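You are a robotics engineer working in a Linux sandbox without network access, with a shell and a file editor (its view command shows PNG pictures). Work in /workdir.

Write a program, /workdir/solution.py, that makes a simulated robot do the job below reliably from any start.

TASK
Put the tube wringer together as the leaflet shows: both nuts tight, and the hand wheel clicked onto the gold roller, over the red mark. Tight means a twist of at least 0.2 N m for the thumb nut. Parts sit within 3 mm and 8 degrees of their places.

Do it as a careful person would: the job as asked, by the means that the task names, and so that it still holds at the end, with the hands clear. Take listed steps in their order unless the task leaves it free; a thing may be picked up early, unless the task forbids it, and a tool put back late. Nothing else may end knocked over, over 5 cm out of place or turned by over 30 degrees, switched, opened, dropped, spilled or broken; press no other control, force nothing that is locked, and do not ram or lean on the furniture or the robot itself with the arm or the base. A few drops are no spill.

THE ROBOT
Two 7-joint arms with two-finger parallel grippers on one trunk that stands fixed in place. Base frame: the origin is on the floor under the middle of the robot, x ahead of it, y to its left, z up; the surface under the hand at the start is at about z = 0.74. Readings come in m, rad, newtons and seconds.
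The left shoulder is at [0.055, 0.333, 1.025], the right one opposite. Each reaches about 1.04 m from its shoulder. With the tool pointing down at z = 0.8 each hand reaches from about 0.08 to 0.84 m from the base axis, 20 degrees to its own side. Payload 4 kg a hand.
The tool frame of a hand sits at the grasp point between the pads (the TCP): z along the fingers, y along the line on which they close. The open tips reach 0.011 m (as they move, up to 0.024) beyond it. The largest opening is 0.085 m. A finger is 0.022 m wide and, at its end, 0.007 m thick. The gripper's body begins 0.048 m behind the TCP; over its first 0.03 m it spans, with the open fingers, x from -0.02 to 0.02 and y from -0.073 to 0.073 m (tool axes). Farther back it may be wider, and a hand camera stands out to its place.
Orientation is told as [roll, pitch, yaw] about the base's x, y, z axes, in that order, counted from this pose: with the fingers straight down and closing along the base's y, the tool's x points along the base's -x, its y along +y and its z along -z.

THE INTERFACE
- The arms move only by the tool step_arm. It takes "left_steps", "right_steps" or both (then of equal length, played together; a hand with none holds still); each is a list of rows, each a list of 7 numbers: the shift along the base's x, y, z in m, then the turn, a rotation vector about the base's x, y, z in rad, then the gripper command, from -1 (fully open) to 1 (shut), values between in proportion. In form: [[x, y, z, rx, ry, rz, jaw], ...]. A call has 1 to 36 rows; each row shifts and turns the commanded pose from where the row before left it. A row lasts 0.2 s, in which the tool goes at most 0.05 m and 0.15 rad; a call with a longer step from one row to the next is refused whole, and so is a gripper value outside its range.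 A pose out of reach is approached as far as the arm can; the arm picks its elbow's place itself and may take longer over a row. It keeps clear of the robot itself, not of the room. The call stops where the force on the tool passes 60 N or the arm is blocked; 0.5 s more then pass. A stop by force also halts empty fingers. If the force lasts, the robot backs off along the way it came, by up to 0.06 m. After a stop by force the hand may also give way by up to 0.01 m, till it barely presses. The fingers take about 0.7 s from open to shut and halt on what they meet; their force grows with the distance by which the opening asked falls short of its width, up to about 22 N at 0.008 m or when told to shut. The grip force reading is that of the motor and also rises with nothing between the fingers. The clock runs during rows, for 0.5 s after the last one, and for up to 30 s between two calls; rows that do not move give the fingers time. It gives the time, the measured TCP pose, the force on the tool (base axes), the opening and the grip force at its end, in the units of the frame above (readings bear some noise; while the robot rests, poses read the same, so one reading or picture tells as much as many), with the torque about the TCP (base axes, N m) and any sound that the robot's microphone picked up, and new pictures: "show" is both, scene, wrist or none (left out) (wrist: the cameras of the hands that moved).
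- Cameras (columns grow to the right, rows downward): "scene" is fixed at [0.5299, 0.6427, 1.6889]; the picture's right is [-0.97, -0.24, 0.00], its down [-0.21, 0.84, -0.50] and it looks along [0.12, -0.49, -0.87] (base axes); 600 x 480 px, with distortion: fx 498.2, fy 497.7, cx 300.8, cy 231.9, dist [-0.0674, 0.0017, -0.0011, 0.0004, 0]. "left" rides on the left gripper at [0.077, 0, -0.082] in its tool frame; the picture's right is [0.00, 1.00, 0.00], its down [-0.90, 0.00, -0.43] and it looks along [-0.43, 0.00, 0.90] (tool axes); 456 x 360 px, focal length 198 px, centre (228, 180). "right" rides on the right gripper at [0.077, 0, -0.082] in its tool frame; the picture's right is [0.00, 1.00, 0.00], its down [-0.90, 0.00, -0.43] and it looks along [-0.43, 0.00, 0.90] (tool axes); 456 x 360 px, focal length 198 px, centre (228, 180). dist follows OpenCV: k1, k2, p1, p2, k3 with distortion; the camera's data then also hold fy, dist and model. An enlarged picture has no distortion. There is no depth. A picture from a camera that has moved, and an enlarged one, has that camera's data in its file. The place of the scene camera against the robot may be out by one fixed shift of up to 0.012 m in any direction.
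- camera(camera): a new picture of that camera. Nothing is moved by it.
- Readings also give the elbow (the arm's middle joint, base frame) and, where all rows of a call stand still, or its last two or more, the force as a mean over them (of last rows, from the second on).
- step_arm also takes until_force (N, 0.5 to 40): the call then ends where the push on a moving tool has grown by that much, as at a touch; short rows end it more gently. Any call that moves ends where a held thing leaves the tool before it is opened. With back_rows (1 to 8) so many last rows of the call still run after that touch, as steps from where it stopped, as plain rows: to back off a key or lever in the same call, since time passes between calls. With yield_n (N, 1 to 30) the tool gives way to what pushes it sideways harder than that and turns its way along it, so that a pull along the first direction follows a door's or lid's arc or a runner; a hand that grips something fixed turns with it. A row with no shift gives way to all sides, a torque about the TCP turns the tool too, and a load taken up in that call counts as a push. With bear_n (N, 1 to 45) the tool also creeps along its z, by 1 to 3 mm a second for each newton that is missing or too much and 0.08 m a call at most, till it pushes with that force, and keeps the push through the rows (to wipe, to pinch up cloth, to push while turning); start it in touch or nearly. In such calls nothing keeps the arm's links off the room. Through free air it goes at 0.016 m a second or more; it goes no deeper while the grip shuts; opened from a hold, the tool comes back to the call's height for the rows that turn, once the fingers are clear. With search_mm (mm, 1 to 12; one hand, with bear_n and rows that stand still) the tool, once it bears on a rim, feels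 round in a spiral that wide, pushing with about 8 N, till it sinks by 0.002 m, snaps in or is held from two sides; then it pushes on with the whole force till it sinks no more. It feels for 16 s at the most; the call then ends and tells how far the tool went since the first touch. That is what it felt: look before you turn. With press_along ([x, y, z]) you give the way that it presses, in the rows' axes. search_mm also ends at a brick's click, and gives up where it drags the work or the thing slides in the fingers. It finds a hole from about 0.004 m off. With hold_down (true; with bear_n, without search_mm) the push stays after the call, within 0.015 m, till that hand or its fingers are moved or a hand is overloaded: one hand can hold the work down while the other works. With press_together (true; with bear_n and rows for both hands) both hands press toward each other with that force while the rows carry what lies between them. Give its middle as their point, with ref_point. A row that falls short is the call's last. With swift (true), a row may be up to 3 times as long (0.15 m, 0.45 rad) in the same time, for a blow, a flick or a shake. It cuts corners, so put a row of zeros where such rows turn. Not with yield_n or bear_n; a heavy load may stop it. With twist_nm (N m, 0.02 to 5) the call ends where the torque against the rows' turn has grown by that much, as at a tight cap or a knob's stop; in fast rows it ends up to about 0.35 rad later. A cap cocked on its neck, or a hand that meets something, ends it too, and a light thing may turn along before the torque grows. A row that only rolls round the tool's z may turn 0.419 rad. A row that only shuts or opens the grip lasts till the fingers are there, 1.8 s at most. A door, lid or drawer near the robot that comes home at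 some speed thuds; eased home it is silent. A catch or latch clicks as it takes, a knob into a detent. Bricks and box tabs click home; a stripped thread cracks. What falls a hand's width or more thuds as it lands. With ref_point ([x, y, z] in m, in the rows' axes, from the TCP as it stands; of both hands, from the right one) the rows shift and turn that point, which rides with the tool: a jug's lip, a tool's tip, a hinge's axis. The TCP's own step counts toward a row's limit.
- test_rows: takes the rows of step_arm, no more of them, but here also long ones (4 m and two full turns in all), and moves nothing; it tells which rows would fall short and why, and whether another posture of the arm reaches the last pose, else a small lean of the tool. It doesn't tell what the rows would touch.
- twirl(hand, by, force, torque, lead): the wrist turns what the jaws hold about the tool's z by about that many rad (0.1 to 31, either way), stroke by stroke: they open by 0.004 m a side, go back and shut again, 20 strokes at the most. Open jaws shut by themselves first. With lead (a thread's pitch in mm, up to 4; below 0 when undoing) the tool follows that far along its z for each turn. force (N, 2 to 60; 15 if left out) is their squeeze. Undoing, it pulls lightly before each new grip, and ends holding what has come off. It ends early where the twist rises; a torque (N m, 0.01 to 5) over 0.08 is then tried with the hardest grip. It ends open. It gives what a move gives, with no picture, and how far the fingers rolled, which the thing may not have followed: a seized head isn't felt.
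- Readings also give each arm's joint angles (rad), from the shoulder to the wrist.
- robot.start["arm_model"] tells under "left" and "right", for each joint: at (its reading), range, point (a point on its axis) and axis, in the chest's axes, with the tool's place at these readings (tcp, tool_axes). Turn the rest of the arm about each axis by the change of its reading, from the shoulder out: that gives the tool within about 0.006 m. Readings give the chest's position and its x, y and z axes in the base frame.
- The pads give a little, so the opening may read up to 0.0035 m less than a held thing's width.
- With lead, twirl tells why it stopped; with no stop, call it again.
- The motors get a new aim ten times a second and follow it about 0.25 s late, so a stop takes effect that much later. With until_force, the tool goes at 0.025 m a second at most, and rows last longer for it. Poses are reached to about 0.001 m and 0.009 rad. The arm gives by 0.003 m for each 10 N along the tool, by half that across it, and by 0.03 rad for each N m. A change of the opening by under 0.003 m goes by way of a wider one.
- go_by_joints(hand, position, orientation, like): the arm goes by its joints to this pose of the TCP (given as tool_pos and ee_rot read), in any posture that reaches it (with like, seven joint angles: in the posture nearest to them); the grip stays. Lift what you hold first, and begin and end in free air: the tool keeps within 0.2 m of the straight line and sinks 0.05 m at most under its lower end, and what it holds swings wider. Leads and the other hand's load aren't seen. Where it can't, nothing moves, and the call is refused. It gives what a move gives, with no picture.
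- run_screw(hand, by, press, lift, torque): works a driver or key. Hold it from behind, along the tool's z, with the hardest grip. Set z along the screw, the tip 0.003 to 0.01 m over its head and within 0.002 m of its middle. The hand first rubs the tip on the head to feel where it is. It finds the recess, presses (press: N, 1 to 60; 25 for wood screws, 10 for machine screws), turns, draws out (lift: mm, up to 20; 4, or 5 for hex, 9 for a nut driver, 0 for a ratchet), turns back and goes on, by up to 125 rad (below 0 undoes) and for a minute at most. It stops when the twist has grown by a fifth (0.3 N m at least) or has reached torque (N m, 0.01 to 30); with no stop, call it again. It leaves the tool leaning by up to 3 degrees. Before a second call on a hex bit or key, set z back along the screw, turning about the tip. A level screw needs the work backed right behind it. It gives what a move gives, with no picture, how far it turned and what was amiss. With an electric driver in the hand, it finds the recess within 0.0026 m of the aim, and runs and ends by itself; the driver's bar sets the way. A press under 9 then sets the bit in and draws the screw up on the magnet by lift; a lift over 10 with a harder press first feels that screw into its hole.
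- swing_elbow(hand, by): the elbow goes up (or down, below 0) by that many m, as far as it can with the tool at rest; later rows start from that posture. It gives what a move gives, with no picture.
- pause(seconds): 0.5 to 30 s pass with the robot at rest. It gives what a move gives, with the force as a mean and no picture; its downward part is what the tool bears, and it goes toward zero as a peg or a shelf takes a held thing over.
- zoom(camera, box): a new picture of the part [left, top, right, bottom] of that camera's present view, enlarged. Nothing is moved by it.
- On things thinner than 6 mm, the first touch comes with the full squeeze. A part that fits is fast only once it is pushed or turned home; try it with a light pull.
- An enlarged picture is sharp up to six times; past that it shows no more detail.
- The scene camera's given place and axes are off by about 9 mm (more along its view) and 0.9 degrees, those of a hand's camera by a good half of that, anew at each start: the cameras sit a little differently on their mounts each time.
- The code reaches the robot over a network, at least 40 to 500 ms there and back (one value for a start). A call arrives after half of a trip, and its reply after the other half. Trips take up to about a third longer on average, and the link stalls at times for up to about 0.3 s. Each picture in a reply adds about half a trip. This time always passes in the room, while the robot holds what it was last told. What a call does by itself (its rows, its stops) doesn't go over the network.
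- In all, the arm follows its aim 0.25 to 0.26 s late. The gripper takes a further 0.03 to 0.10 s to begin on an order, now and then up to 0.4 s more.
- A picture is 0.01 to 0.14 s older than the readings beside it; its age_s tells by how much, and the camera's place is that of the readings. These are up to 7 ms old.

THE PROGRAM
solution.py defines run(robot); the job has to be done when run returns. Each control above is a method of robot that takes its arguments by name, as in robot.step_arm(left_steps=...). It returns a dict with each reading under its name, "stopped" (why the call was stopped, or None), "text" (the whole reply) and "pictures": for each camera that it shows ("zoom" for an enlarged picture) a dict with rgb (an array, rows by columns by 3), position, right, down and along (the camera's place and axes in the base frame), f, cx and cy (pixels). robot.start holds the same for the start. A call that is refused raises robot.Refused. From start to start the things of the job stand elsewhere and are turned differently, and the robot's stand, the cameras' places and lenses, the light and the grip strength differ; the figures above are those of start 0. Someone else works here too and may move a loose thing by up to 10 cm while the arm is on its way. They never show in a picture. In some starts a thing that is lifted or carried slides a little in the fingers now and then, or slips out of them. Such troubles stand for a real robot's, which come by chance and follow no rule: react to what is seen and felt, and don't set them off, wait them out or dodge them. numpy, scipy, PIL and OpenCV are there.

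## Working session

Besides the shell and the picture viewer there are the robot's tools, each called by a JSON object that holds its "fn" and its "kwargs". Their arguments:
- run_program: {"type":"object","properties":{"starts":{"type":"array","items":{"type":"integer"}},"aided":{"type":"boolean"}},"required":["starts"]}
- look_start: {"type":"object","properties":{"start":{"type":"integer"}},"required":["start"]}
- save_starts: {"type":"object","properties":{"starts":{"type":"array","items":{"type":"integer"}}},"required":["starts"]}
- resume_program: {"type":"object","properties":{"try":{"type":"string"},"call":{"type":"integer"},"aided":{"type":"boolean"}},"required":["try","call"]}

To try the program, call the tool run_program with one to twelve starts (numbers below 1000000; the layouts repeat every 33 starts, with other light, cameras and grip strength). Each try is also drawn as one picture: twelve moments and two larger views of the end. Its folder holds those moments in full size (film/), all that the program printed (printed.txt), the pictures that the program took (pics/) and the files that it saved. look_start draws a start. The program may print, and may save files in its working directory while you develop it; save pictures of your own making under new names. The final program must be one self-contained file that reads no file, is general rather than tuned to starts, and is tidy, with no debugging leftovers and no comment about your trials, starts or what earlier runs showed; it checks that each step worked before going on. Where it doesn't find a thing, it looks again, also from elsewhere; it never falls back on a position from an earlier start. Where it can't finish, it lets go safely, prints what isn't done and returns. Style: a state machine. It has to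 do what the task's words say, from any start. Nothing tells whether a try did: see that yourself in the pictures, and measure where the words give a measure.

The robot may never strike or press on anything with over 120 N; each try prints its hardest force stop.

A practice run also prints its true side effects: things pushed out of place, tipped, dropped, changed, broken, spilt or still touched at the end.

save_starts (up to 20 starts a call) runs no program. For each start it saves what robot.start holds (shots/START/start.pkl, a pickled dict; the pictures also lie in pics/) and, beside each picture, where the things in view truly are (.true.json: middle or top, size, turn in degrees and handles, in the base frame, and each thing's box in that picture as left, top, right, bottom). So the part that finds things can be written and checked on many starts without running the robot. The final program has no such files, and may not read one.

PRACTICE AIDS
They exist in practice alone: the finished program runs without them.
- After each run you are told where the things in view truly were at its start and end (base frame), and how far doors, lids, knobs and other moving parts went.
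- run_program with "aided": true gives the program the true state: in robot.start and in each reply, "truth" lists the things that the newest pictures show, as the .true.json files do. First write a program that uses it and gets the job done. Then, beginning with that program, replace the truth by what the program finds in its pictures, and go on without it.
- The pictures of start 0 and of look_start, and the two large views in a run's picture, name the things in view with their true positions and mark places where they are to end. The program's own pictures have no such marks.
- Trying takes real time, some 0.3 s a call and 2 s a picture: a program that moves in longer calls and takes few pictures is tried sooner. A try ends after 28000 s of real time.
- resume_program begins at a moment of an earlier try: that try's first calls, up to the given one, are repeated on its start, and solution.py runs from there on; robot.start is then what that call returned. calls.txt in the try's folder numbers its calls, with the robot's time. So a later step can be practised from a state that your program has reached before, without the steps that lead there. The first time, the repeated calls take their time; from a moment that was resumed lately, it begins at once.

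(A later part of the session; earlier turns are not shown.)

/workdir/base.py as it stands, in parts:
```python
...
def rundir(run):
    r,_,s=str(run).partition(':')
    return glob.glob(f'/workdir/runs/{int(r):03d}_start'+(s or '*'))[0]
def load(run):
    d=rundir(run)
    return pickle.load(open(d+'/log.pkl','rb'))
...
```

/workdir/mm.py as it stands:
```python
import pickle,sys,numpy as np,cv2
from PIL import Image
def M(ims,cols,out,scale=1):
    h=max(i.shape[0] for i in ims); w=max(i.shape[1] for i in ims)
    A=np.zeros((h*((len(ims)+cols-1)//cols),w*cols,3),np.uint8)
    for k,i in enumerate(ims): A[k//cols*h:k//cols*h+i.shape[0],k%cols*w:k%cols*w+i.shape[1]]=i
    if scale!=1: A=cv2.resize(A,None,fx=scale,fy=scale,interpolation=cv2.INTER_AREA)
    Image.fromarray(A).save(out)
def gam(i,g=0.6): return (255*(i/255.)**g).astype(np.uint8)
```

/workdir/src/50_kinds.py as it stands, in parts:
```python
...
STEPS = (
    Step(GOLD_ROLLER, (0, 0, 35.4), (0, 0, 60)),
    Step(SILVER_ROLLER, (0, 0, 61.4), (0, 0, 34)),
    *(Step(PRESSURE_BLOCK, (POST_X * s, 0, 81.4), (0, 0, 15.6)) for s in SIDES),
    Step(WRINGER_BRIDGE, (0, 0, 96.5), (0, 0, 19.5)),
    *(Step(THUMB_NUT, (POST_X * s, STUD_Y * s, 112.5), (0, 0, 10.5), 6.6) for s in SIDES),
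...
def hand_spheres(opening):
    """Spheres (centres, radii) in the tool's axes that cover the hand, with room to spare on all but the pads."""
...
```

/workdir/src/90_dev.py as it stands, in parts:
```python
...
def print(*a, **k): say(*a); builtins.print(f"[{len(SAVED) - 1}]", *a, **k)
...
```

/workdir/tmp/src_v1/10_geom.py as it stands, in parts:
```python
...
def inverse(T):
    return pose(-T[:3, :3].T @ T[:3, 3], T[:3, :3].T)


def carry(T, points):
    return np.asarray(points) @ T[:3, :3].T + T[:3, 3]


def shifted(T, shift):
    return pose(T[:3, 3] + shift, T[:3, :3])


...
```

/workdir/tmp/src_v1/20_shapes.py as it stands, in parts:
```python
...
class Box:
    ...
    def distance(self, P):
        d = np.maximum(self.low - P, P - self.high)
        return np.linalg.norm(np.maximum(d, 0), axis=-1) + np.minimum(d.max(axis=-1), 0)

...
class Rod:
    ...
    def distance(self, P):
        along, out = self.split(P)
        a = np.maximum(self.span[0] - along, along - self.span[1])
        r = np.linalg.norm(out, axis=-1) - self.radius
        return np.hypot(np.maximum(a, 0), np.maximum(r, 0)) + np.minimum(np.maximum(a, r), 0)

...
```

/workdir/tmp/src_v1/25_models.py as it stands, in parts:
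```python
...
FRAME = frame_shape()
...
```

```bash
cd /workdir && cat src/60_job.py
```

```text
# ---------------------------------------------------------------- the job

CARRY_HEIGHT = TABLE + 0.135
APPROACH = 0.045
SPARE_OPENING = 0.018
RELEASE_OPENING = 0.008
LEAFLET_FOOT, LEAFLET_HEIGHT = 0.16, 0.28
SURVEY_POINTS = ((0.25, -0.09), (0.25, 0.1), (0, 0.12), (0, -0.12), (-0.25, -0.11), (-0.25, 0.12))
LEAST_SCORE = 0.52
NUT_TORQUE, THREAD_PITCH = 0.33, 1.0
MOST_TROUBLES = 16


@dataclass
class Grasp:
    cost: float
    arm: Arm
    width: float
    tool: np.ndarray         # in the part's axes


class Job:
    """Each state does one thing, checks it, and returns the next state."""

    def __init__(self, robot):
        self.robot = robot
        self.arms = [Arm(robot, side) for side in ("left", "right")]
        self.arm = None          # the arm that is out over the table
        self.frame = None
        self.done = []           # steps
        self.loose = []          # parts on the table
        self.mistaken = []       # parts that were not there on a closer look
        self.stands = []
        self.surveys = 0
        self.part = None         # the part in work
        self.grasp = None
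        self.in_hand = None      # its pose in the tool's axes
        self.spot = None         # where it is to be set down, to be gripped anew
        self.seat = None         # where it is to be fitted
        self.troubles = 0

    def run(self):
        state = self.start
        while state:
            try:
                state = state()
            except Trouble as trouble:
                print(f"Trouble: {trouble}")
                self.troubles += 1
                state = self.recover if self.troubles < MOST_TROUBLES else self.give_up

    @property
    def step(self):
        return next((step for step in STEPS if step not in self.done), None)

    # ------------------------------------------------------------ what stands where

    def frame_for(self, arm):
        return self.frame if arm.frame is None else arm.frame

    def assembly(self, arm):
        frame = self.frame_for(arm)
        return [] if frame is None else [(FRAME, frame)] + [(step.kind.shape, frame @ step.seat) for step in self.done]

    def obstacles(self, arm, without=None):
        return (self.assembly(arm) + [(STAND, T) for T in self.stands]
                + [(part.kind.shape, part.pose) for part in self.loose if part is not without])

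    def facing(self):
        """The frame's pose with its y pointing away from the robot."""
        return self.frame if self.frame[:2, 1] @ self.frame[:2, 3] > 0 else self.frame @ HALF_TURNS[1]

    def crowding(self, tool):
        """How far the hand reaches into the space behind the frame, where the leaflet leans."""
        centres, radii = hand_spheres(FULL_OPENING)
        _, y, z = carry(inverse(self.facing()) @ tool, centres).T
        depth = np.minimum(0.87 * (y - LEAFLET_FOOT) - 0.5 * z, LEAFLET_HEIGHT - z) + radii
        return max(depth[radii > 0.02].max(), 0)

    # ------------------------------------------------------------ getting about

    def use(self, arm):
        if self.arm not in (arm, None):
            self.arm.park()
        self.arm = arm
        if self.frame is not None and arm.frame is None:
            self.calibrate()

    def lifted(self, T):
        """The pose raised till the hand and what it holds clear everything on the table."""
        points = np.array([[0, 0, 0.026], [0.11, 0, -0.065]])
        if self.arm.load is not None:
            points = np.vstack([points, carry(self.in_hand, self.part.kind.shape.corners)])
        for _ in range(2):
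            T = self.arm.leaned(shifted(T, Z * max(CARRY_HEIGHT - carry(T, points)[:, 2].min(), 0)))
        return T

    def travel(self, goal):
        """Up, across and down."""
        arm = self.arm
        arm.move(*([goal] if arm.miss(goal) < 0.012 else [self.lifted(arm.pose), self.lifted(goal), goal]))

    def viewpoint(self, arm, target, distance, yaw):
        """A pose for viewing a target, leaned back till it is clear of things, as (cost, pose)."""
        for lean in np.arange(0, 0.8, 0.1):
            T = arm.viewpoint(target, distance, yaw, lean)
            if self.frame is None or (clearance(T, FULL_OPENING, self.obstacles(arm)) > 0.01 and not self.crowding(T)):
                return arm.strain(T), T
        return np.inf, None

    def look_over(self, target, distance, radius, yaw):
        """A view of the table round a point, with whichever hand gets there more easily."""
        options = [(*self.viewpoint(arm, target, distance, yaw), arm) for arm in self.arms]
        cost, T, arm = min(options, key=lambda option: option[0] + 0.5 * (option[2] is not self.arm))
        if cost == np.inf:
            return None
        self.use(arm)
        arm.opening = FULL_OPENING
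        self.travel(T)
        return arm.look(circle(target, Z, radius, 1)[0], self.assembly(arm))

    # ------------------------------------------------------------ finding the frame and the parts

    def start(self):
        for arm in self.arms:
            arm.park()
        return self.find_frame

    def frame_guesses(self):
        """Where the frame may stand: as the scene camera shows it, then as the hands see it from high up."""
        for picture in self.robot.start["pictures"]["scene"], self.robot.camera(camera="scene")["pictures"]["scene"]:
            scene = View(picture, Camera())
            middle = scene.eye + scene.pose[:3, 2] * (TABLE - scene.eye[2]) / scene.pose[2, 2]
            yield from spot_frames(scene, middle, 0.45)
        for target in np.array([(0.55, 0, TABLE), (0.5, -0.4, TABLE), (0.5, 0.4, TABLE)]):
            view = self.look_over(target, 0.48, 0.45, np.pi)
            yield from spot_frames(view, target, 0.4) if view else ()

    def find_frame(self):
        for guess in self.frame_guesses():
            view = self.look_over(np.r_[guess[:2, 3], TABLE], 0.4, 0.15, np.pi)
            for T in spot_frames(view, guess[:3, 3], 0.08) if view else ():
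                ends = [flat_pose(*T[:2, 3], TABLE, yaw_of(T) + half) for half in (0, np.pi)]
                self.frame = max(ends, key=lambda end: red_mark_seen([view], end))
                self.calibrate()
                return self.survey
        raise Trouble("the frame was not found")

    def calibrate(self):
        """Views of the frame from several sides give both its pose and the camera's place on the hand."""
        arm, views = self.arm, []
        arm.opening = FULL_OPENING
        middle = self.frame[:3, 3] + 0.045 * Z
        rounds = ((1.1, 0.05), (2.5, -0.05), (3.8, 0.05), (5.2, -0.05))
        for winding, aside in rounds if arm.winding(arm.pose) < np.pi else rounds[::-1]:
            yaw = np.arctan2(*(middle - arm.shoulder)[1::-1]) + winding
            cost, T = self.viewpoint(arm, middle + aside * tool_rotation(yaw)[:, 1], 0.22, yaw)
            if cost < np.inf:
                self.travel(T)
                views.append(arm.look(around(self.frame, FRAME, 0), self.assembly(arm)[1:]))
        if len(views) < 2:
            raise Trouble(f"the {arm.side} hand gets no view of the frame")
        frame, support = refine(views, FRAME, self.frame, (0.01, 0.01, 0, 0, 0, 0.05), 7 * MM, calibrate=True)
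        if support < 0.5:
            arm.camera.mount = np.zeros(6)
            raise Trouble("the views of the frame don't agree")
        self.frame = arm.frame = max((frame, frame @ HALF_TURNS[1]), key=lambda end: red_mark_seen(views, end))

    def wanted(self, kind):
        return sum(step.kind is kind and step not in self.done for step in STEPS)

    def survey(self):
        """Looks over the table round the frame, each time from elsewhere, and notes all loose parts."""
        sighted, facing = [], self.facing()
        spread, turned = ((1, 0), (1.1, 0.5), (1.3, -0.5))[self.surveys % 3]
        self.surveys += 1
        for x, y in SURVEY_POINTS[::1 if self.arm.side == "right" else -1]:
            target = carry(facing, (x * spread, y, 0))
            view = self.look_over(target, 0.38, 0.16, yaw_of(facing) - np.pi / 2 + turned)
            for kind in filter(self.wanted, KINDS if view else ()):
                sighted += spot_parts([view], kind, target, 0.2)
        self.note(sighted)
        return self.choose

    def note(self, sighted):
        """Keeps the likeliest of the sighted parts, as many of each kind as are still wanted."""
        for part, other in itertools.product(sighted, self.mistaken):
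            part.score -= 0.12 * (part.kind is other.kind and part.gap_to(other) < 0.005)
        self.loose, self.stands = [], []
        for part in sorted(sighted, key=lambda part: -part.score):
            free = (FRAME.distance(carry(inverse(self.frame), part.pose[:3, 3])) > 0.01
                    and all(part.gap_to(other) > 0.006 for other in self.loose))
            missing = sum(other.kind is part.kind for other in self.loose) < self.wanted(part.kind)
            if free and missing and part.score > LEAST_SCORE:
                self.loose.append(part)
                if part.pose[2, 3] > TABLE + part.kind.height + STAND_HEIGHT / 2:
                    self.stands.append(flat_pose(*part.pose[:2, 3], TABLE, yaw_of(part.pose)))

    # ------------------------------------------------------------ planning

    def pose_cost(self, arm, tool, opening, rise, obstacles):
        """The cost of working at a pose and of leaving it by this shift."""
        cost = max(arm.strain(tool), arm.strain(shifted(tool, rise)), arm.strain(backed(tool, APPROACH)))
        if cost == np.inf:
            return cost
        gap = min(clearance(T, opening, obstacles) for T in (tool, backed(tool, APPROACH / 2), backed(tool, APPROACH)))
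        return cost + 60 * max(0.004 - gap, 0) + 15 * self.crowding(tool) if gap > 0.0005 else np.inf

    def best_turn(self, arm, kind, T, tool, opening, rise, obstacles):
        """Of the part's equivalent poses, the cheapest one to hold with this grasp, as (cost, pose)."""
        best = (np.inf, None)
        for option in sorted((T @ S for S in kind.turns), key=lambda option: arm.strain(option @ tool)):
            if arm.strain(option @ tool) >= best[0]:
                break
            cost = self.pose_cost(arm, option @ tool, opening, rise, obstacles)
            if cost < best[0]:
                best = (cost, option)
        return best

    def plan_pick(self, arm, part, width, tool):
        return self.best_turn(arm, part.kind, part.pose, tool, width + SPARE_OPENING, 0.02 * Z,
                              self.obstacles(arm, part))

    def plan_place(self, arm, part, width, tool, spot):
        frame = self.frame_for(arm)
        goal = frame @ self.step.seat if spot is None else spot
        rise = frame[:3, :3] @ self.step.travel * MM + 0.006 * Z if spot is None else 0.02 * Z
        return self.best_turn(arm, part.kind, goal, tool, width + RELEASE_OPENING, rise, self.obstacles(arm, part))

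    def plan(self, part, spot=None):
        """The best grasp with which one arm takes the part to its place, or to a spot on the table."""
        best = Grasp(np.inf, None, 0, None)
        for arm, (width, tool) in itertools.product(self.arms, part.kind.grasps):
            lean = np.linalg.norm(yaw_and_lean(tool)[1])
            cost = 0.2 * (arm is not self.arm) + 0.3 * (arm.frame is None) + 5 * width
            if part.kind is THUMB_NUT and spot is None:
                cost += 10 * lean if lean < 0.17 else np.inf
            if cost + 2 * lean < best.cost:
                cost += self.plan_place(arm, part, width, tool, spot)[0]
            if cost + lean < best.cost:
                cost += self.plan_pick(arm, part, width, tool)[0]
                best = min(best, Grasp(cost, arm, width, tool), key=lambda grasp: grasp.cost)
        return best

    def free_spots(self, part):
        """Clear places on the table near the frame, as poses of the part."""
        others = self.obstacles(self.arm, part)
        spots = []
        for x, y in itertools.product(np.arange(-0.2, 0.21, 0.05), (-0.15, -0.11, 0, 0.1)):
            point = carry(self.frame, (x, y, part.kind.height))
            gap = min(shape.distance(carry(inverse(T), point)) for shape, T in others) - part.kind.shape.reach
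            ease = min(arm.stretch(pose(point + 0.06 * Z, DOWN)) for arm in self.arms)
            if gap > 0.025 and ease < -0.02:
                spots.append((np.linalg.norm(point - part.pose[:3, 3]) - 3 * min(gap, 0.06), point))
        return [pose(point, self.frame[:3, :3]) for _, point in sorted(spots, key=lambda spot: spot[0])]

    def choose(self):
        """Takes the next step of the leaflet and decides how its part gets there."""
        if self.step is None:
            return self.finish
        parts = [part for part in self.loose if part.kind is self.step.kind]
        if not parts:
            raise Trouble(f"no {self.step.kind.name} was seen")
        self.grasp, self.part = min(((self.plan(part), part) for part in parts), key=lambda pair: pair[0].cost)
        self.spot = None
        if self.grasp.cost > 2.0:
            self.plan_relay()
        if self.grasp.cost == np.inf:
            raise Trouble(f"no way to take the {self.part.kind.name} to its place")
        self.use(self.grasp.arm)
        return self.approach

    def plan_relay(self):
        """Where a part can't go straight to its place, it is first set down where it can be gripped better."""
        part, lying, direct = self.part, self.part.pose, self.grasp.cost
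        for spot in self.free_spots(part)[:8]:
            part.pose = spot
            onward = self.plan(part).cost
            part.pose = lying
            grasp = self.plan(part, spot) if onward < direct - 0.5 else None
            if grasp and grasp.cost < np.inf:
                self.grasp, self.spot = grasp, spot
                return

    # ------------------------------------------------------------ picking

    def approach(self):
        """Looks at the part from one side, then from close over it, to make sure where it lies now."""
        arm, part, grasp = self.arm, self.part, self.grasp
        kind = part.kind
        meant = self.plan_pick(arm, part, grasp.width, grasp.tool)[1]
        if meant is None:
            raise Trouble(f"no room to grip the {kind.name}")
        arm.opening = grasp.width + SPARE_OPENING
        over, views = backed(meant @ grasp.tool, APPROACH), []
        aside = min((self.lifted(shifted(over, 0.08 * s * over[:3, 1])) for s in SIDES),
                    key=lambda T: arm.strain(T) + 15 * self.crowding(T) + 0.5 * arm.miss(T))
        for T in aside, over:
            self.travel(T)
            views.insert(0, arm.look(around(meant, kind.shape, 0.018), self.assembly(arm)))
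        seen = spot_parts(views, kind, meant[:3, 3], 0.025)
        if not seen or seen[0].score < LEAST_SCORE:
            self.mistaken.append(part)
            raise Trouble(f"the {kind.name} is not where it was seen")
        part.pose, found = seen[0].pose, kind.nearest(seen[0].pose, meant)
        if arm.miss(backed(found @ grasp.tool, APPROACH)) > 0.01:
            return self.choose
        part.pose = found
        return self.pick

    def pick(self):
        arm, part, grasp = self.arm, self.part, self.grasp
        tool = part.pose @ grasp.tool
        arm.move(backed(tool, APPROACH - 0.005), backed(tool, 0.028), stride=0.015)
        if arm.feel(tool, 8, stride=5 * MM):
            raise Trouble(f"the fingers met something on the way to the {part.kind.name}")
        arm.settle(tool, 0.9 * MM)
        arm.grip(0)
        if not -4.5 * MM < arm.width - grasp.width < 2 * MM:
            raise Trouble(f"the fingers missed the {part.kind.name}")
        arm.load = grasp.width
        self.in_hand = centred(inverse(arm.pose) @ part.pose, grasp.tool)
        self.loose.remove(part)
        arm.move(shifted(arm.pose, 0.02 * Z), stride=0.01)
        return self.carry_over if self.spot is None else self.set_down

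    def check_hold(self):
        """Measures how the part sits in the fingers; it may have slid since it was gripped."""
        arm, kind = self.arm, self.part.kind
        view = arm.look(around(arm.pose @ self.in_hand, kind.shape, 0.008))
        axes = self.in_hand[:3, :3].T ** 2

        def fit(shift, pitch, blur):
            spread = np.r_[axes @ [shift, 0.3 * MM, shift / 2], axes @ [0.01, pitch, 0.01] * (1 - kind.spin)]
            return refine([view], kind.shape, view.tool @ self.in_hand, spread, blur)

        firm, slid = fit(0.8 * MM, 0.015, 1.5 * MM), fit(4 * MM, 0.15, 4 * MM)
        self.in_hand = inverse(view.tool) @ (slid if slid[1] > firm[1] + 0.08 else firm)[0]

    def set_down(self):
        arm, part = self.arm, self.part
        goal = self.plan_place(arm, part, self.grasp.width, inverse(self.in_hand), self.spot)[1]
        if goal is None:
            raise Trouble(f"no room to set the {part.kind.name} down")
        self.travel(shifted(goal, 0.015 * Z) @ inverse(self.in_hand))
        self.check_hold()
        arm.feel(shifted(goal, -0.006 * Z) @ inverse(self.in_hand), 3)
        part.pose = goal
        self.let_go()
        self.loose.append(part)
        return self.choose

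    def let_go(self):
        self.arm.grip(self.grasp.width + RELEASE_OPENING)
        self.arm.move(backed(self.arm.pose, APPROACH), stride=0.015)

    # ------------------------------------------------------------ fitting

    @property
    def out(self):
        """The direction in which the part would leave its place."""
        return unit(self.arm.frame[:3, :3] @ self.step.travel)

    @property
    def mouth(self):
        return np.linalg.norm(self.step.travel) * MM

    def tool_at(self, distance):
        """The tool's pose that holds the part this far out of its place."""
        return shifted(self.seat, self.out * distance) @ inverse(self.in_hand)

    def distance_out(self):
        return (self.arm.pose @ self.in_hand - self.seat)[:3, 3] @ self.out

    def is_in(self):
        return self.distance_out() < (self.step.short + 1.8) * MM

    def carry_over(self):
        arm, step = self.arm, self.step
        self.seat = self.plan_place(arm, self.part, self.grasp.width, inverse(self.in_hand), None)[1]
        if self.seat is None:
            raise Trouble(f"no room to fit the {step.kind.name}")
        self.travel(self.tool_at(self.mouth + 0.008))
        return self.insert

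    def insert(self):
        """Brings the part home by touch; where it catches, feels round for the opening."""
        arm, step = self.arm, self.step
        for attempt in range(4):
            self.check_hold()
            arm.move(self.tool_at(self.mouth + 0.002), stride=0.01)
            arm.settle(self.tool_at(self.mouth + 0.002), 0.7 * MM)
            arm.feel(self.tool_at((step.short - 7) * MM), 8)
            if attempt and not self.is_in():
                arm.step([np.zeros(6)] * 3, bear_n=8, search_mm=2 + attempt, press_along=(-self.out).tolist())
            if self.is_in() or arm.heard:
                return self.tighten if step.kind is THUMB_NUT else self.click_on if step.kind is HAND_WHEEL else self.release
            arm.move(shifted(arm.pose, self.out * (self.mouth + 0.008 - self.distance_out())), stride=0.01)
        raise Trouble(f"the {step.kind.name} does not go in")

    def tighten(self):
        arm = self.arm
        arm.load = None
        for _ in range(7):
            arm.call("twirl", hand=arm.side, by=20, force=15, torque=NUT_TORQUE, lead=THREAD_PITCH)
            if "torque asked for" in arm.text:
                return self.release
        raise Trouble("the thumb nut does not come tight")

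    def click_on(self):
        arm = self.arm
        arm.feel(self.tool_at(-0.015), 18)
        arm.feel(shifted(arm.pose, self.out * 0.008), 4)
        return self.release

    def release(self):
        self.let_go()
        arm, step = self.arm, self.step
        view = arm.look(around(self.seat, step.kind.shape, 0.008), self.assembly(arm))
        refine([view], step.kind.shape, self.seat, np.r_[np.full(3, 2 * MM), 0.05 * (1 - step.kind.spin)], 1.5 * MM)
        self.done.append(step)
        return self.choose

    def recover(self):
        arm = self.arm
        if arm.load is not None:
            self.spot = self.free_spots(self.part)[0]
            return self.set_down
        arm.grip(max(arm.opening, arm.width + RELEASE_OPENING))
        arm.move(backed(arm.pose, 0.02), stride=0.01)
        return self.survey

    def give_up(self):
        return None

    def finish(self):
        self.arm.park()
        return None


def centred(in_hand, tool):
    """The part's pose in the tool's axes once the pads have squared it and pushed it to their middle."""
    meant = inverse(tool)
    pitch = turn_vector(in_hand[:3, :3] @ meant[:3, :3].T)[1]
    return pose((in_hand[0, 3], meant[1, 3], in_hand[2, 3]), turn(Y * pitch) @ meant[:3, :3])


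def run(robot):
    Job(robot).run()
```

```bash
cd /workdir && cat src/9*.py build.sh resume.sh seg.sh base.py sv.py
```

```text
# ================================================================ DEV
import pickle, time, re, builtins
np.set_printoptions(precision=2, suppress=True, linewidth=220)
LOG = []; JOB = []; LINES = []
def say(*a): LINES.append(' '.join(str(x) for x in a))
def print(*a, **k): say(*a); builtins.print(f"[{len(SAVED) - 1}]", *a, **k)
def _short(T): return f"({T[0,3]:.4f},{T[1,3]:.4f},{T[2,3]:.4f},{np.degrees(yaw_of(T)):.1f})"
_read = Arm.read
def read(self, reply):
    _read(self, reply); self.time = reply['time']
    extra = ' | '.join(x for x in reply['text'].split('\n') if not x.startswith(('left_', 'right_', 'chest', 'time')) and 'allow a turn' not in x)
    extra = re.sub(r'the force on the tool changed by as much.*?tool got', 'TOUCH', extra)
    if extra: say('     >', f"{reply['time']:.0f}s", 'F', self.force, 'T', reply[self.side + '_wrist_torque'], 'w', self.width, _short(self.pose), extra[:420])
Arm.read = read
_look = Arm.look
def look(self, points=None, screens=()):
    v = _look(self, points, screens); j = JOB[0]; truth = self.robot.last.get('truth')
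    LOG.append(dict(state=j.now, rgb=v.rgb, given=v.given, f=v.f, centre=v.centre, side=self.side, tool=v.tool, width=self.width, reading=self.pose, truth=truth,
                    mount=self.camera.mount.copy(), shift=self.camera.shift.copy(), frame=j.frame, done=[STEPS.index(s) for s in j.done], fits=[]))
    v.index = len(LOG) - 1
    if truth and j.now not in ('survey', 'calibrate', 'find_frame') and j.part:
        say(f'    view#{v.index} true', [(t['centre'], t['yaw']) for t in truth if j.part.kind.name in t['name']])
    return v
Arm.look = look
_refine = refine
SHAPES = dict(FRAME=FRAME, GOLD=GOLD, SILVER=SILVER, BLOCK=BLOCK, BRIDGE=BRIDGE, NUT=NUT, WHEEL=WHEEL)
def refine(views, shape, T, spread, blur=2 * MM, calibrate=False):
    T2, s = _refine(views, shape, T, spread, blur, calibrate)
    name = next((k for k, v in SHAPES.items() if v is shape), 'other')
    for v in views:
        if hasattr(v, 'index'): LOG[v.index]['fits'].append((name, T, T2, s)); LOG[v.index]['mount'] = v.camera.mount.copy(); LOG[v.index]['shift'] = v.camera.shift.copy()
    if JOB[0].now not in ('survey', 'approach', 'find_frame'):
        d = inverse(T) @ T2
        say(f"    fit#{getattr(views[0], 'index', '')} {name} s={s:.2f} {_short(T2)} d={d[:3,3]*1000} {np.degrees(turn_vector(d[:3,:3]))}", views[0].camera.mount * 1000 if calibrate else '')
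    return T2, s
_spot = spot_parts
def spot_parts(views, *a, **k):
    r = _spot(views, *a, **k)
    if JOB[0].now != 'survey': say(f'    spot#{views[0].index}', '; '.join(f"{p.score:.2f} {_short(p.pose)}" for p in r))
    return r
_feel = Arm.feel
def feel(self, goal, force, stride=2 * MM, **o):
    j = JOB[0]
    def where():
        if self.load is None or j.spot is not None or j.seat is None: return (self.pose - goal)[:3, 3] * 1000
        return self.frame[:3, :3].T @ (self.pose @ j.in_hand - j.seat)[:3, 3] * 1000
    a = where(); r = _feel(self, goal, force, stride, **o)
    say('    feel', a, '->', where(), 'F', self.force)
    return r
Arm.feel = feel
def _wrap(name):
    f = getattr(Job, name)
    def g(self, *a, **k):
        old = getattr(self, 'now', ''); self.now = name; t = time.process_time()
        if not old: SAVED.append((self.robot.n, name, _enc(self, set())))
        number = len(SAVED) - 1
        try:
            return f(self, *a, **k)
        finally:
            info = ''
            if name in ('survey',): info = '; '.join(f"{p.kind.name} {p.score:.2f} {_short(p.pose)}" for p in self.loose)
            if name == 'choose' and self.step and self.grasp and self.grasp.arm: info = f"{self.step.kind.name} {self.grasp.arm.side} cost {self.grasp.cost:.2f} lean {np.degrees(np.linalg.norm(yaw_and_lean(self.grasp.tool)[1])):.0f} spot {None if self.spot is None else _short(self.spot)}"
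            if name in ('pick', 'carry_over'): a_ = self.arm or self.arms[1]; info = f"w {a_.width} q {a_.joints}"
            say(f"[{number}] {name} t={max(a.time for a in self.arms):.0f} cpu={time.process_time()-t:.1f} {info}"); self.now = old
    setattr(Job, name, g)
for _n in 'start find_frame calibrate survey choose approach pick set_down carry_over insert tighten click_on release inspect recover give_up finish'.split():
    if hasattr(Job, _n): _wrap(_n)
import io, base64, zlib, traceback
class Proxy:
    def __init__(self, robot): self._r, self.start, self.Refused, self.n = robot, robot.start, robot.Refused, 0
    def __getattr__(self, name):
        f = getattr(self._r, name)
        def g(**k):
            r = f(**k); self.n += 1; self.last = r
            return r
        return g
def _objects():
    return [*KINDS, *STEPS, *SHAPES.values()]
CLASSES = dict(Job=Job, Arm=Arm, Camera=Camera, Part=Part, Grasp=Grasp)
def _enc(o, memo):
    for k, x in enumerate(_objects()):
        if o is x: return ('@obj', k)
    if isinstance(o, Proxy): return ('@robot',)
    if type(o).__name__ in CLASSES:
        if id(o) in memo: return ('@ref', id(o))
        memo.add(id(o)); return ('@new', id(o), type(o).__name__, {k: _enc(v, memo) for k, v in o.__dict__.items()})
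    if isinstance(o, list): return [_enc(x, memo) for x in o]
    if isinstance(o, tuple): return ('@tuple', [_enc(x, memo) for x in o])
    if isinstance(o, np.ndarray): return ('@arr', o.tolist())
    if isinstance(o, np.generic): return o.item()
    if isinstance(o, (int, float, str, bool, type(None))): return o
    return None
def _dec(o, robot, memo):
    if isinstance(o, list): return [_dec(x, robot, memo) for x in o]
    if not isinstance(o, tuple): return o
    if o[0] == '@obj': return _objects()[o[1]]
    if o[0] == '@robot': return robot
    if o[0] == '@ref': return memo[o[1]]
    if o[0] == '@arr': return np.array(o[1])
    if o[0] == '@tuple': return tuple(_dec(x, robot, memo) for x in o[1])
    x = memo[o[1]] = object.__new__(CLASSES[o[2]])
    for k, v in o[3].items(): setattr(x, k, _dec(v, robot, memo))
    return x
SAVED = []; RESUME = None
def run(robot):
    robot = Proxy(robot)
    if RESUME is None:
        j = Job(robot)
    else:
        n, name, state = pickle.loads(zlib.decompress(base64.b64decode(RESUME)))
        j = _dec(state, robot, {}); robot.n = n; j.start = getattr(j, name)
        for k, v in DEFAULTS.items(): j.__dict__.setdefault(k, v)
    JOB.append(j); j.now = ''
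    try:
        j.run()
    except Exception:
        print(traceback.format_exc())
    finally:
        for l in LOG: l['rgb'] = cv2.imencode('.png', l['rgb'])[1]
        pickle.dump(LOG, open('log.pkl', 'wb')); pickle.dump(SAVED, open('states.pkl', 'wb')); open('dev.txt', 'w').write('\n'.join(LINES) + '\n')
DEFAULTS = {}

# dev: coarse places from the truth
_survey = Job.survey
def survey(self):
    sp = Job.spot_parts; Job.spot_parts = lambda *a: []
    _survey(self); Job.spot_parts = sp
    T = [t for t in self.robot.start['truth']]
    yaw = np.radians(next(t['yaw'] for t in T if t['name'] == 'silver roller') - 97.6)
    for t in T:
        k = next((k for k in KINDS if k.name in t['name']), None)
        if k is None: continue
        P = flat_pose(*t['centre'], yaw if k.on_stand else np.radians(t['yaw']))
        if k is GOLD_ROLLER: P = P @ pose((-0.011, 0, 0))
        if k is WRINGER_BRIDGE: P[2, 3] = TABLE
        self.loose.append(Part(k, P, 1))
        if k.on_stand: self.stands.append(flat_pose(*P[:2, 3], TABLE, yaw))
    return self.choose
Job.survey = survey

def pick(self):
    self.loose.remove(self.part); self.done.append(self.step); return self.choose
Job.pick = pick
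Job.find_again = pick
def recover(self):
    self.loose.remove(next(p for p in self.loose if p.kind is self.step.kind)); self.done.append(self.step); return self.choose
Job.recover = recover
#!/bin/bash
cd /workdir
cat src/[1-8]*.py > solution.py
if [ "$1" != final ]; then cat src/90_dev.py $1 >> solution.py; fi
python3 -c "import ast;ast.parse(open('solution.py').read())" && date
#!/bin/bash
# resume.sh RUN INDEX [extra files]
cd /workdir; r=$1; i=$2; shift; shift
./build.sh "$*"
python3 - >> solution.py <<P
import pickle,glob,zlib,base64,sys
d=glob.glob('runs/%03d_*'%$r)[0]
s=pickle.load(open(d+'/states.pkl','rb'))[$i]
print('\nRESUME =',repr(base64.b64encode(zlib.compress(pickle.dumps(s))).decode()))
print(d.split('/')[1],'call',s[0],s[1],file=sys.stderr)
P
#!/bin/bash
# seg.sh RUN START FROM TO : dev log between two states
f=$(ls -d /workdir/runs/$(printf %03d $1)_start$2)/dev.txt
awk -v a=$3 -v b=$4 'BEGIN{on=(a==0)} {if(on)print} /^\[[0-9]+\] [a-z_]+ t=/{n=substr($1,2)+0; if(n>=a-1)on=1; if(n>=b)exit}' $f | cut -c1-${5:-230}
import glob,pickle,time,json,sys
for f in sorted(glob.glob('/workdir/src/[1-8]*.py')): exec(compile(open(f).read(),f,'exec'))
from mm import *
np.set_printoptions(precision=4,suppress=True,linewidth=200)
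def draw(v,items,scale=1,g=0.6):
    im=cv2.resize(gam(v.rgb,g),None,fx=scale,fy=scale,interpolation=cv2.INTER_CUBIC)
    for sh,T,*c in items:
        P,_=sh.outline(carry(inverse(T),v.eye)); P=carry(T,P); P=P[v.shows(P)]
        for p in v.project(P): cv2.circle(im,(int((p[0]+.5)*scale),int((p[1]+.5)*scale)),int(scale>=2),c[0] if c else (255,0,255),-1)
    return im
def truth(s):
    T={}
    for c in ('scene','left','right'):
        for t in json.load(open(f'/workdir/shots/{s}/pics/000_{c}.true.json'))['things']: T[(t['name'],tuple(t['centre']))]=t
    return list(T.values())
SHAPES = dict(FRAME=FRAME, GOLD=GOLD, SILVER=SILVER, BLOCK=BLOCK, BRIDGE=BRIDGE, NUT=NUT, WHEEL=WHEEL)
def rundir(run):
    r,_,s=str(run).partition(':')
    return glob.glob(f'/workdir/runs/{int(r):03d}_start'+(s or '*'))[0]
def load(run):
    d=rundir(run)
    return pickle.load(open(d+'/log.pkl','rb'))
def mkview(l,assembly=True):
    R=l['given'][:3,:3]; cam=Camera(); cam.mount=l['mount'].copy(); cam.shift=l['shift'].copy()
    v=View(dict(rgb=cv2.imdecode(l['rgb'],1),f=l['f'],cx=l['centre'][0]+.5,cy=l['centre'][1]+.5,right=R[:,0],down=R[:,1],along=R[:,2],position=l['given'][:3,3]),cam)
    v.tool=l['tool']; v.screens=[(gripper_shape(l['width']),l['tool'])]
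    if assembly and l['frame'] is not None and l['state'] not in('calibrate','find_frame'): v.screens+=[(FRAME,l['frame'])]+[(STEPS[k].kind.shape,l['frame']@STEPS[k].seat) for k in l['done']]
    return v

def true_parts(s):
    T=truth(s); out=[]
    yaw = np.radians(next(t['yaw'] for t in T if t['name'] == 'silver roller') - 97.6)
    for t in T:
        k = next((k for k in KINDS if k.name in t['name']), None)
        if k is None: continue
        P = flat_pose(*t['centre'], yaw if k.on_stand else np.radians(t['yaw']))
        if k is GOLD_ROLLER: P = P @ pose((-0.011, 0, 0))
        if k is WRINGER_BRIDGE: P[2, 3] = TABLE
        out.append(Part(k,P,1))
    return out
from base import *
L=load(sys.argv[1]); ims=[]; sc=float(sys.argv[2]); cols=int(sys.argv[3])
for k in sys.argv[4:]:
    l=L[int(k)]; v=mkview(l,False); fits=[f for f in l['fits'] if f[0] in SHAPES]
    fits=[f for f in fits if f[3]>0.55] or sorted(fits,key=lambda f:-f[3])[:1]
    im=draw(v,[(SHAPES[f[0]],f[2]) for f in fits],sc); cv2.putText(im,f"{k} {l['state']}",(5,15),0,0.5,(0,255,255),1); ims.append(im)
M(ims,cols,'tmp/a.png')
```

```bash
cd /workdir && ls runs | tail -15; ls runs/010_start4; ls runs/010_start4/film; ./seg.sh 10 4 0 200 200 | grep -v "^ *>" | grep -v "fit#\|view#\|feel\|spot#" | tail -70
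```

```text
009_start5
009_start6
009_start8
010_start0
010_start10
010_start12
010_start13
010_start16
010_start2
010_start3
010_start4
010_start5
010_start6
010_start7
010_start8
calls.txt
dev.txt
film
film.png
log.pkl
pics
printed.txt
solution.py
states.pkl
00_0s.png
01_35s.png
02_86s.png
03_152s.png
04_218s.png
05_270s.png
06_377s.png
07_479s.png
08_666s.png
09_955s.png
10_1099s.png
11_1241s.png
[48] survey t=451 cpu=14.9 thumb nut 1.14 (0.4991,0.0497,0.7470,-0.0); thumb nut 1.02 (0.7624,0.1661,0.7470,0.0); hand wheel 0.77 (0.6357,-0.2416,0.7608,-112.1)
[49] choose t=451 cpu=3.1 thumb nut left cost 0.34 lean 0 spot None
[50] approach t=465 cpu=0.8 
[51] pick t=469 cpu=0.0 w 0.0426 q [ 0.1   1.01 -0.85  1.57  0.88  0.97  1.65]
Trouble: the fingers met something on the way to the thumb nut
[52] recover t=472 cpu=0.0 
[53] survey t=506 cpu=17.1 thumb nut 1.13 (0.4991,0.0497,0.7470,-0.0); thumb nut 1.03 (0.7622,0.1664,0.7470,0.0); hand wheel 0.78 (0.6360,-0.2420,0.7608,-112.2)
[54] choose t=506 cpu=3.2 thumb nut left cost 0.34 lean 0 spot None
[55] approach t=522 cpu=1.0 
[56] pick t=526 cpu=0.0 w 0.0425 q [ 0.09  1.03 -0.88  1.56  0.91  1.    1.63]
Trouble: the fingers met something on the way to the thumb nut
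[57] recover t=528 cpu=0.0 
[58] survey t=562 cpu=17.4 thumb nut 1.12 (0.4991,0.0501,0.7470,0.0); thumb nut 0.96 (0.7621,0.1666,0.7470,-0.0); hand wheel 0.80 (0.6363,-0.2397,0.7688,-112.3)
[59] choose t=562 cpu=3.3 thumb nut left cost 0.34 lean 0 spot None
[60] approach t=577 cpu=1.1 
[61] pick t=581 cpu=0.0 w 0.0427 q [ 0.08  1.05 -0.92  1.55  0.95  1.03  1.6 ]
Trouble: the fingers met something on the way to the thumb nut
[62] recover t=583 cpu=0.0 
[63] survey t=616 cpu=16.1 thumb nut 1.14 (0.4991,0.0499,0.7470,0.0); thumb nut 1.03 (0.7624,0.1662,0.7470,0.0); hand wheel 0.78 (0.6359,-0.2416,0.7608,-112.0)
[64] choose t=616 cpu=3.8 thumb nut left cost 0.34 lean 0 spot None
[65] approach t=632 cpu=0.8 
[66] pick t=636 cpu=0.0 w 0.0429 q [ 0.07  1.05 -0.94  1.56  0.95  1.03  1.6 ]
Trouble: the fingers met something on the way to the thumb nut
[67] recover t=638 cpu=0.0 
[68] survey t=672 cpu=15.7 thumb nut 1.13 (0.4991,0.0495,0.7470,-0.0); thumb nut 1.04 (0.7620,0.1665,0.7470,-0.0); hand wheel 0.77 (0.6358,-0.2416,0.7608,-112.7)
[69] choose t=672 cpu=3.1 thumb nut left cost 0.34 lean 0 spot None
[70] approach t=687 cpu=1.1 
[71] pick t=691 cpu=0.0 w 0.0424 q [ 0.06  1.06 -0.96  1.55  0.98  1.05  1.58]
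Trouble: the fingers met something on the way to the thumb nut
[72] recover t=694 cpu=0.0 
[73] survey t=725 cpu=15.3 thumb nut 1.11 (0.4990,0.0503,0.7470,-0.0); thumb nut 0.96 (0.7621,0.1667,0.7470,0.0); hand wheel 0.79 (0.6362,-0.2394,0.7688,-111.9)
[74] choose t=725 cpu=2.8 thumb nut left cost 0.33 lean 0 spot None
[75] approach t=738 cpu=0.6 
[76] pick t=750 cpu=0.0 w 0.0248 q [ 0.04  1.1  -1.01  1.52  0.96  1.12  1.63]
Trouble: the arm fell short
[77] recover t=750 cpu=0.1 
[78] set_down t=752 cpu=0.1 
Trouble: the part left the fingers
[79] recover t=754 cpu=0.0 
[80] survey t=787 cpu=16.3 thumb nut 1.02 (0.7622,0.1663,0.7470,-0.0); hand wheel 0.77 (0.6358,-0.2414,0.7608,-112.2); thumb nut 0.56 (0.4272,-0.0197,0.7470,-0.0)
[81] choose t=787 cpu=2.1 thumb nut left cost 0.14 lean 0 spot None
[82] approach t=800 cpu=0.3 
Trouble: the thumb nut is not where it was seen
[83] recover t=802 cpu=0.0 
[84] survey t=829 cpu=10.9 thumb nut 1.02 (0.7622,0.1663,0.7470,-0.0); hand wheel 0.77 (0.6358,-0.2414,0.7608,-112.2); thumb nut 0.56 (0.4272,-0.0197,0.7470,-0.0)
Trouble: the arm fell short
[85] recover t=831 cpu=0.0 
[86] survey t=864 cpu=16.6 thumb nut 0.95 (0.7621,0.1665,0.7470,0.0); hand wheel 0.78 (0.6362,-0.2396,0.7688,-111.9)
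[87] choose t=864 cpu=2.1 thumb nut left cost 1.48 lean 3 spot None
[88] approach t=875 cpu=0.6 
[89] pick t=884 cpu=0.0 w 0.0247 q [ 0.07  1.31 -0.7   0.52  0.66  1.38  0.39]
[90] carry_over t=888 cpu=0.1 w 0.0247 q [ 0.02  0.83 -0.84  1.38  0.62  1.16  0.12]
[91] insert t=892 cpu=0.2 
[92] tighten t=1134 cpu=0.1 
[93] release t=1137 cpu=0.2 
[94] choose t=1137 cpu=0.0 thumb nut left cost 1.48 lean 3 spot None
Trouble: no thumb nut was seen
[95] recover t=1140 cpu=0.0 
[96] survey t=1167 cpu=15.0 hand wheel 0.76 (0.6356,-0.2413,0.7608,-112.0)
[97] choose t=1167 cpu=0.0 thumb nut left cost 1.48 lean 3 spot None
Trouble: no thumb nut was seen
[98] recover t=1172 cpu=0.0 
[99] survey t=1204 cpu=16.3 hand wheel 0.78 (0.6364,-0.2419,0.7608,-112.8)
[100] choose t=1204 cpu=0.0 thumb nut left cost 1.48 lean 3 spot None
Trouble: no thumb nut was seen
[101] recover t=1209 cpu=0.0 
[102] survey t=1241 cpu=16.6 hand wheel 0.79 (0.6359,-0.2398,0.7688,-111.9)
[103] choose t=1241 cpu=0.0 thumb nut left cost 1.48 lean 3 spot None
Trouble: no thumb nut was seen
[104] give_up t=1241 cpu=0.0 
```

```bash
cd /workdir && ./seg.sh 10 6 0 200 260 | awk '/thumb nut (left|right) cost/{on=1} on' | head -90
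```

```text
[37] choose t=273 cpu=1.3 thumb nut left cost 0.14 lean 0 spot None
    view#37 true [([0.484, 0.058, 0.747], 105.0), ([0.673, 0.01, 0.747], 11.0)]
    view#38 true [([0.484, 0.058, 0.747], 105.0), ([0.673, 0.01, 0.747], 11.0)]
    spot#38 0.82 (0.6725,0.0092,0.7470,-0.0)
[38] approach t=279 cpu=0.4 
    feel [ 0.42 -0.65 26.87] -> [-0.48  1.15 -0.23] F [ 1.  -0.2  0.6]
[39] pick t=287 cpu=0.0 w 0.0262 q [ 0.28  1.29 -0.82  0.65  0.8   1.4   1.34]
[40] carry_over t=289 cpu=0.2 w 0.0262 q [ 0.01  0.92 -0.98  1.32  0.75  1.29  1.35]
    view#39 true [([0.484, 0.058, 0.747], 105.0), ([0.548, 0.076, 0.871], -4.0)]
    fit#39 NUT s=0.73 (0.5476,0.0764,0.8707,45.3) d=[ 0.82  0.1  -0.28] [-0.26  0.54  0.  ] 
    fit#39 NUT s=0.77 (0.5481,0.0769,0.8699,45.3) d=[ 1.47  0.05 -1.12] [-0.44  0.12 -0.  ] 
     > 293s F [-1.  -0.2 -0.2] T [0.07, 0.01, -0.01] w 0.0254 (0.5472,0.0759,0.8799,-135.1) stopped in row 7 (left hand): TOUCH
    feel [-0.29  0.28 12.02] -> [-0.72  0.25  6.82] F [-1.  -0.2 -0.2]
[41] insert t=293 cpu=0.2 
     > 354s F [-0.3 -0.1  0.6] T [-0.03, -0.06, 0.0] w 0.0391 (0.5476,0.0755,0.8778,135.1) fingers rolled: 14.137 | strokes: 6
     > 425s F [ 0.1 -0.2  0.6] T [0.0, 0.04, -0.04] w 0.0379 (0.5467,0.0765,0.8766,134.9) fingers rolled: 15.708 | strokes: 6
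     > 478s F [-0.3  1.2  0.1] T [0.0, 0.0, -0.01] w 0.0379 (0.5473,0.0766,0.8749,-139.6) fingers rolled: 8.674 | strokes: 5 | stopped: the twist at the wrist rose to the torque asked for
[42] tighten t=478 cpu=0.1 
    view#40 true [([0.484, 0.058, 0.747], 105.0), ([0.547, 0.076, 0.853], -31.0)]
    fit#40 NUT s=0.75 (0.5473,0.0756,0.8524,45.1) d=[ 0.29 -0.2  -0.07] [-0.78  0.99  0.  ] 
[43] release t=480 cpu=0.2 
[44] choose t=480 cpu=1.0 thumb nut left cost 0.14 lean 0 spot None
    view#41 true [([0.484, 0.058, 0.747], 105.0), ([0.547, 0.076, 0.853], -31.0)]
    view#42 true [([0.484, 0.058, 0.747], 105.0), ([0.547, 0.076, 0.853], -31.0)]
    spot#42 0.90 (0.4835,0.0579,0.7470,-0.0)
[45] approach t=486 cpu=0.8 
     > 490s F [0.2 0.4 1.6] T [0.05, -0.12, 0.01] w 0.0428 (0.4839,0.0566,0.7769,-149.9) stopped in row 6 (left hand): TOUCH
    feel [ 0.51  0.01 28.37] -> [ 0.41 -1.29  9.47] F [0.2 0.4 1.6]
[46] pick t=490 cpu=0.0 w 0.0428 q [ 0.26  0.86 -0.53  1.63  0.56  0.81  1.58]
Trouble: the fingers met something on the way to the thumb nut
[47] recover t=492 cpu=0.0 
[48] survey t=526 cpu=17.9 thumb nut 1.13 (0.4834,0.0576,0.7470,-0.0); hand wheel 0.81 (0.6061,-0.1688,0.7608,-77.6)
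[49] choose t=526 cpu=0.9 thumb nut left cost 0.14 lean 0 spot None
    view#49 true [([0.484, 0.058, 0.747], 105.0), ([0.547, 0.076, 0.853], -31.0)]
    view#50 true [([0.484, 0.058, 0.747], 105.0), ([0.547, 0.076, 0.853], -31.0)]
    spot#50 0.90 (0.4835,0.0580,0.7470,-0.0)
[50] approach t=540 cpu=0.7 
     > 543s F [-1.  -0.5  1.7] T [-0.02, -0.17, 0.02] w 0.0431 (0.4841,0.0568,0.7767,-150.0) stopped in row 6 (left hand): TOUCH
    feel [-0.2   0.29 28.17] -> [ 0.6  -1.21  9.27] F [-1.  -0.5  1.7]
[51] pick t=543 cpu=0.0 w 0.0431 q [ 0.22  0.87 -0.58  1.63  0.62  0.81  1.55]
Trouble: the fingers met something on the way to the thumb nut
[52] recover t=546 cpu=0.0 
[53] survey t=578 cpu=17.6 thumb nut 1.09 (0.4831,0.0581,0.7470,0.0); hand wheel 0.72 (0.6060,-0.1670,0.7608,-79.1)
[54] choose t=578 cpu=0.8 thumb nut left cost 0.14 lean 0 spot None
    view#57 true [([0.484, 0.058, 0.747], 105.0), ([0.547, 0.076, 0.853], -31.0)]
    view#58 true [([0.484, 0.058, 0.747], 105.0), ([0.547, 0.076, 0.853], -31.0)]
    spot#58 0.89 (0.4834,0.0579,0.7470,-0.0); 0.14 (0.5044,0.0795,0.7470,0.0)
[55] approach t=589 cpu=0.8 
     > 593s F [-0.9  0.   2.6] T [-0.04, -0.12, 0.01] w 0.0423 (0.4837,0.0576,0.7764,-149.9) stopped in row 6 (left hand): TOUCH
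    feel [ 0.87  0.77 28.47] -> [ 0.27 -0.33  8.97] F [-0.9  0.   2.6]
[56] pick t=593 cpu=0.0 w 0.0423 q [ 0.19  0.9  -0.66  1.63  0.7   0.85  1.48]
Trouble: the fingers met something on the way to the thumb nut
[57] recover t=595 cpu=0.0 
[58] survey t=627 cpu=16.5 thumb nut 1.10 (0.4831,0.0578,0.7470,0.0); hand wheel 0.76 (0.6066,-0.1683,0.7688,-77.5)
[59] choose t=627 cpu=0.8 thumb nut left cost 0.14 lean 0 spot None
    view#65 true [([0.484, 0.058, 0.747], 105.0), ([0.547, 0.076, 0.853], -31.0)]
    view#66 true [([0.484, 0.058, 0.747], 105.0), ([0.547, 0.076, 0.853], -31.0)]
    spot#66 0.89 (0.4832,0.0582,0.7470,-0.0)
[60] approach t=638 cpu=0.5 
     > 642s F [-1.2  0.5  1.6] T [-0.01, -0.14, 0.03] w 0.0433 (0.4835,0.0579,0.7766,-150.2) stopped in row 6 (left hand): TOUCH
    feel [-1.33 -0.25 27.57] -> [ 0.27 -0.25  9.17] F [-1.2  0.5  1.6]
[61] pick t=642 cpu=0.0 w 0.0433 q [ 0.17  0.91 -0.69  1.63  0.73  0.87  1.46]
Trouble: the fingers met something on the way to the thumb nut
[62] recover t=644 cpu=0.0 
[63] survey t=677 cpu=16.5 thumb nut 1.13 (0.4833,0.0574,0.7470,0.0); hand wheel 0.80 (0.6060,-0.1693,0.7608,-76.9)
[64] choose t=677 cpu=0.8 thumb nut left cost 0.14 lean 0 spot None
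    view#73 true [([0.484, 0.058, 0.747], 105.0), ([0.547, 0.076, 0.853], -31.0)]
    view#74 true [([0.484, 0.058, 0.747], 105.0), ([0.547, 0.076, 0.853], -31.0)]
    spot#74 0.90 (0.4833,0.0580,0.7470,-0.0)
[65] approach t=689 cpu=0.5 
     > 693s F [-0.8  0.4  1.7] T [0.0, -0.03, -0.03] w 0.0425 (0.4841,0.0587,0.7769,-149.9) stopped in row 6 (left hand): TOUCH
    feel [ 0.04  0.95 28.07] -> [0.84 0.65 9.47] F [-0.8  0.4  1.7]
[66] pick t=693 cpu=0.0 w 0.0425 q [ 0.14  0.93 -0.74  1.62  0.77  0.9   1.43]
Trouble: the fingers met something on the way to the thumb nut
[67] recover t=695 cpu=0.0 
[68] survey t=725 cpu=14.9 thumb nut 1.09 (0.4831,0.0582,0.7470,0.0); hand wheel 0.72 (0.6061,-0.1669,0.7608,-78.0)
[69] choose t=725 cpu=0.6 thumb nut left cost 0.14 lean 0 spot None
    view#81 true [([0.484, 0.058, 0.747], 105.0), ([0.547, 0.076, 0.853], -31.0)]
    view#82 true [([0.484, 0.058, 0.747], 105.0), ([0.547, 0.076, 0.853], -31.0)]
    spot#82 0.87 (0.4833,0.0580,0.7470,-0.0)
[70] approach t=736 cpu=0.5 
     > 739s F [-0.2 -0.6  0.2] T [0.02, -0.04, 0.03] w 0.0422 (0.4836,0.0583,0.7767,-150.0) stopped in row 6 (left hand): TOUCH
    feel [-0.65  0.09 27.97] -> [0.25 0.29 9.27] F [-0.2 -0.6  0.2]
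[71] pick t=739 cpu=0.0 w 0.0422 q [ 0.1   0.96 -0.82  1.63  0.85  0.93  1.38]
Trouble: the fingers met something on the way to the thumb nut
[72] recover t=742 cpu=0.0 
[73] survey t=773 cpu=16.9 thumb nut 1.11 (0.4832,0.0579,0.7470,0.0); hand wheel 0.79 (0.6046,-0.1729,0.7608,-77.8)
[74] choose t=773 cpu=0.7 thumb nut left cost 0.14 lean 0 spot None
    view#89 true [([0.484, 0.058, 0.747], 105.0), ([0.547, 0.076, 0.853], -31.0)]
    view#90 true [([0.484, 0.058, 0.747], 105.0), ([0.547, 0.076, 0.853], -31.0)]
```

```bash
cd /workdir && cat > t11.py <<'E'
from base import *
import sys
for run,st in (('10:6',46),('10:4',51)):
    S=pickle.load(open(rundir(run)+'/states.pkl','rb'))
    n,name,o=S[st]
    d=o[3]; frame=np.array(d['frame'][1]); g=d['grasp'][3]; part=np.array(d['part'][3]['pose'][1]); tool=part@np.array(g['tool'][1])
    print(run,name,n,'tool in frame\n',inverse(frame)@tool)
    obs=[(FRAME,frame)]+[(s.kind.shape,frame@s.seat) for s in STEPS[:6]]
    for dz in (0,0.005,0.009,0.012):
        T=shifted(tool,Z*dz)
        c,r=hand_spheres(0.043); c=carry(T,c)
        g=np.min([sh.distance(carry(inverse(P),c)) for sh,P in obs],axis=0)-r
        k=np.argsort(g)[:4]; print(dz,[(np.round(hand_spheres(0.043)[0][i]*1000),r[i],round(g[i]*1000,1)) for i in k])
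E
python3 t11.py; python3 -c "
import cv2
im=cv2.imread('/workdir/runs/010_start6/film.png');print(im.shape)"; ls runs/010_start6/film
```

```text
(1000, 1280, 3)
00_0s.png
01_22s.png
02_86s.png
03_133s.png
04_168s.png
05_209s.png
06_289s.png
07_504s.png
08_636s.png
09_797s.png
10_1095s.png
11_1234s.pngTraceback (most recent call last):
  File "/workdir/t11.py", line 6, in <module>
    d=o[3]; frame=np.array(d['frame'][1]); g=d['grasp'][3]; part=np.array(d['part'][3]['pose'][1]); tool=part@np.array(g['tool'][1])
                                                                          ~~~~~~~~~^^^
IndexError: tuple index out of range
```

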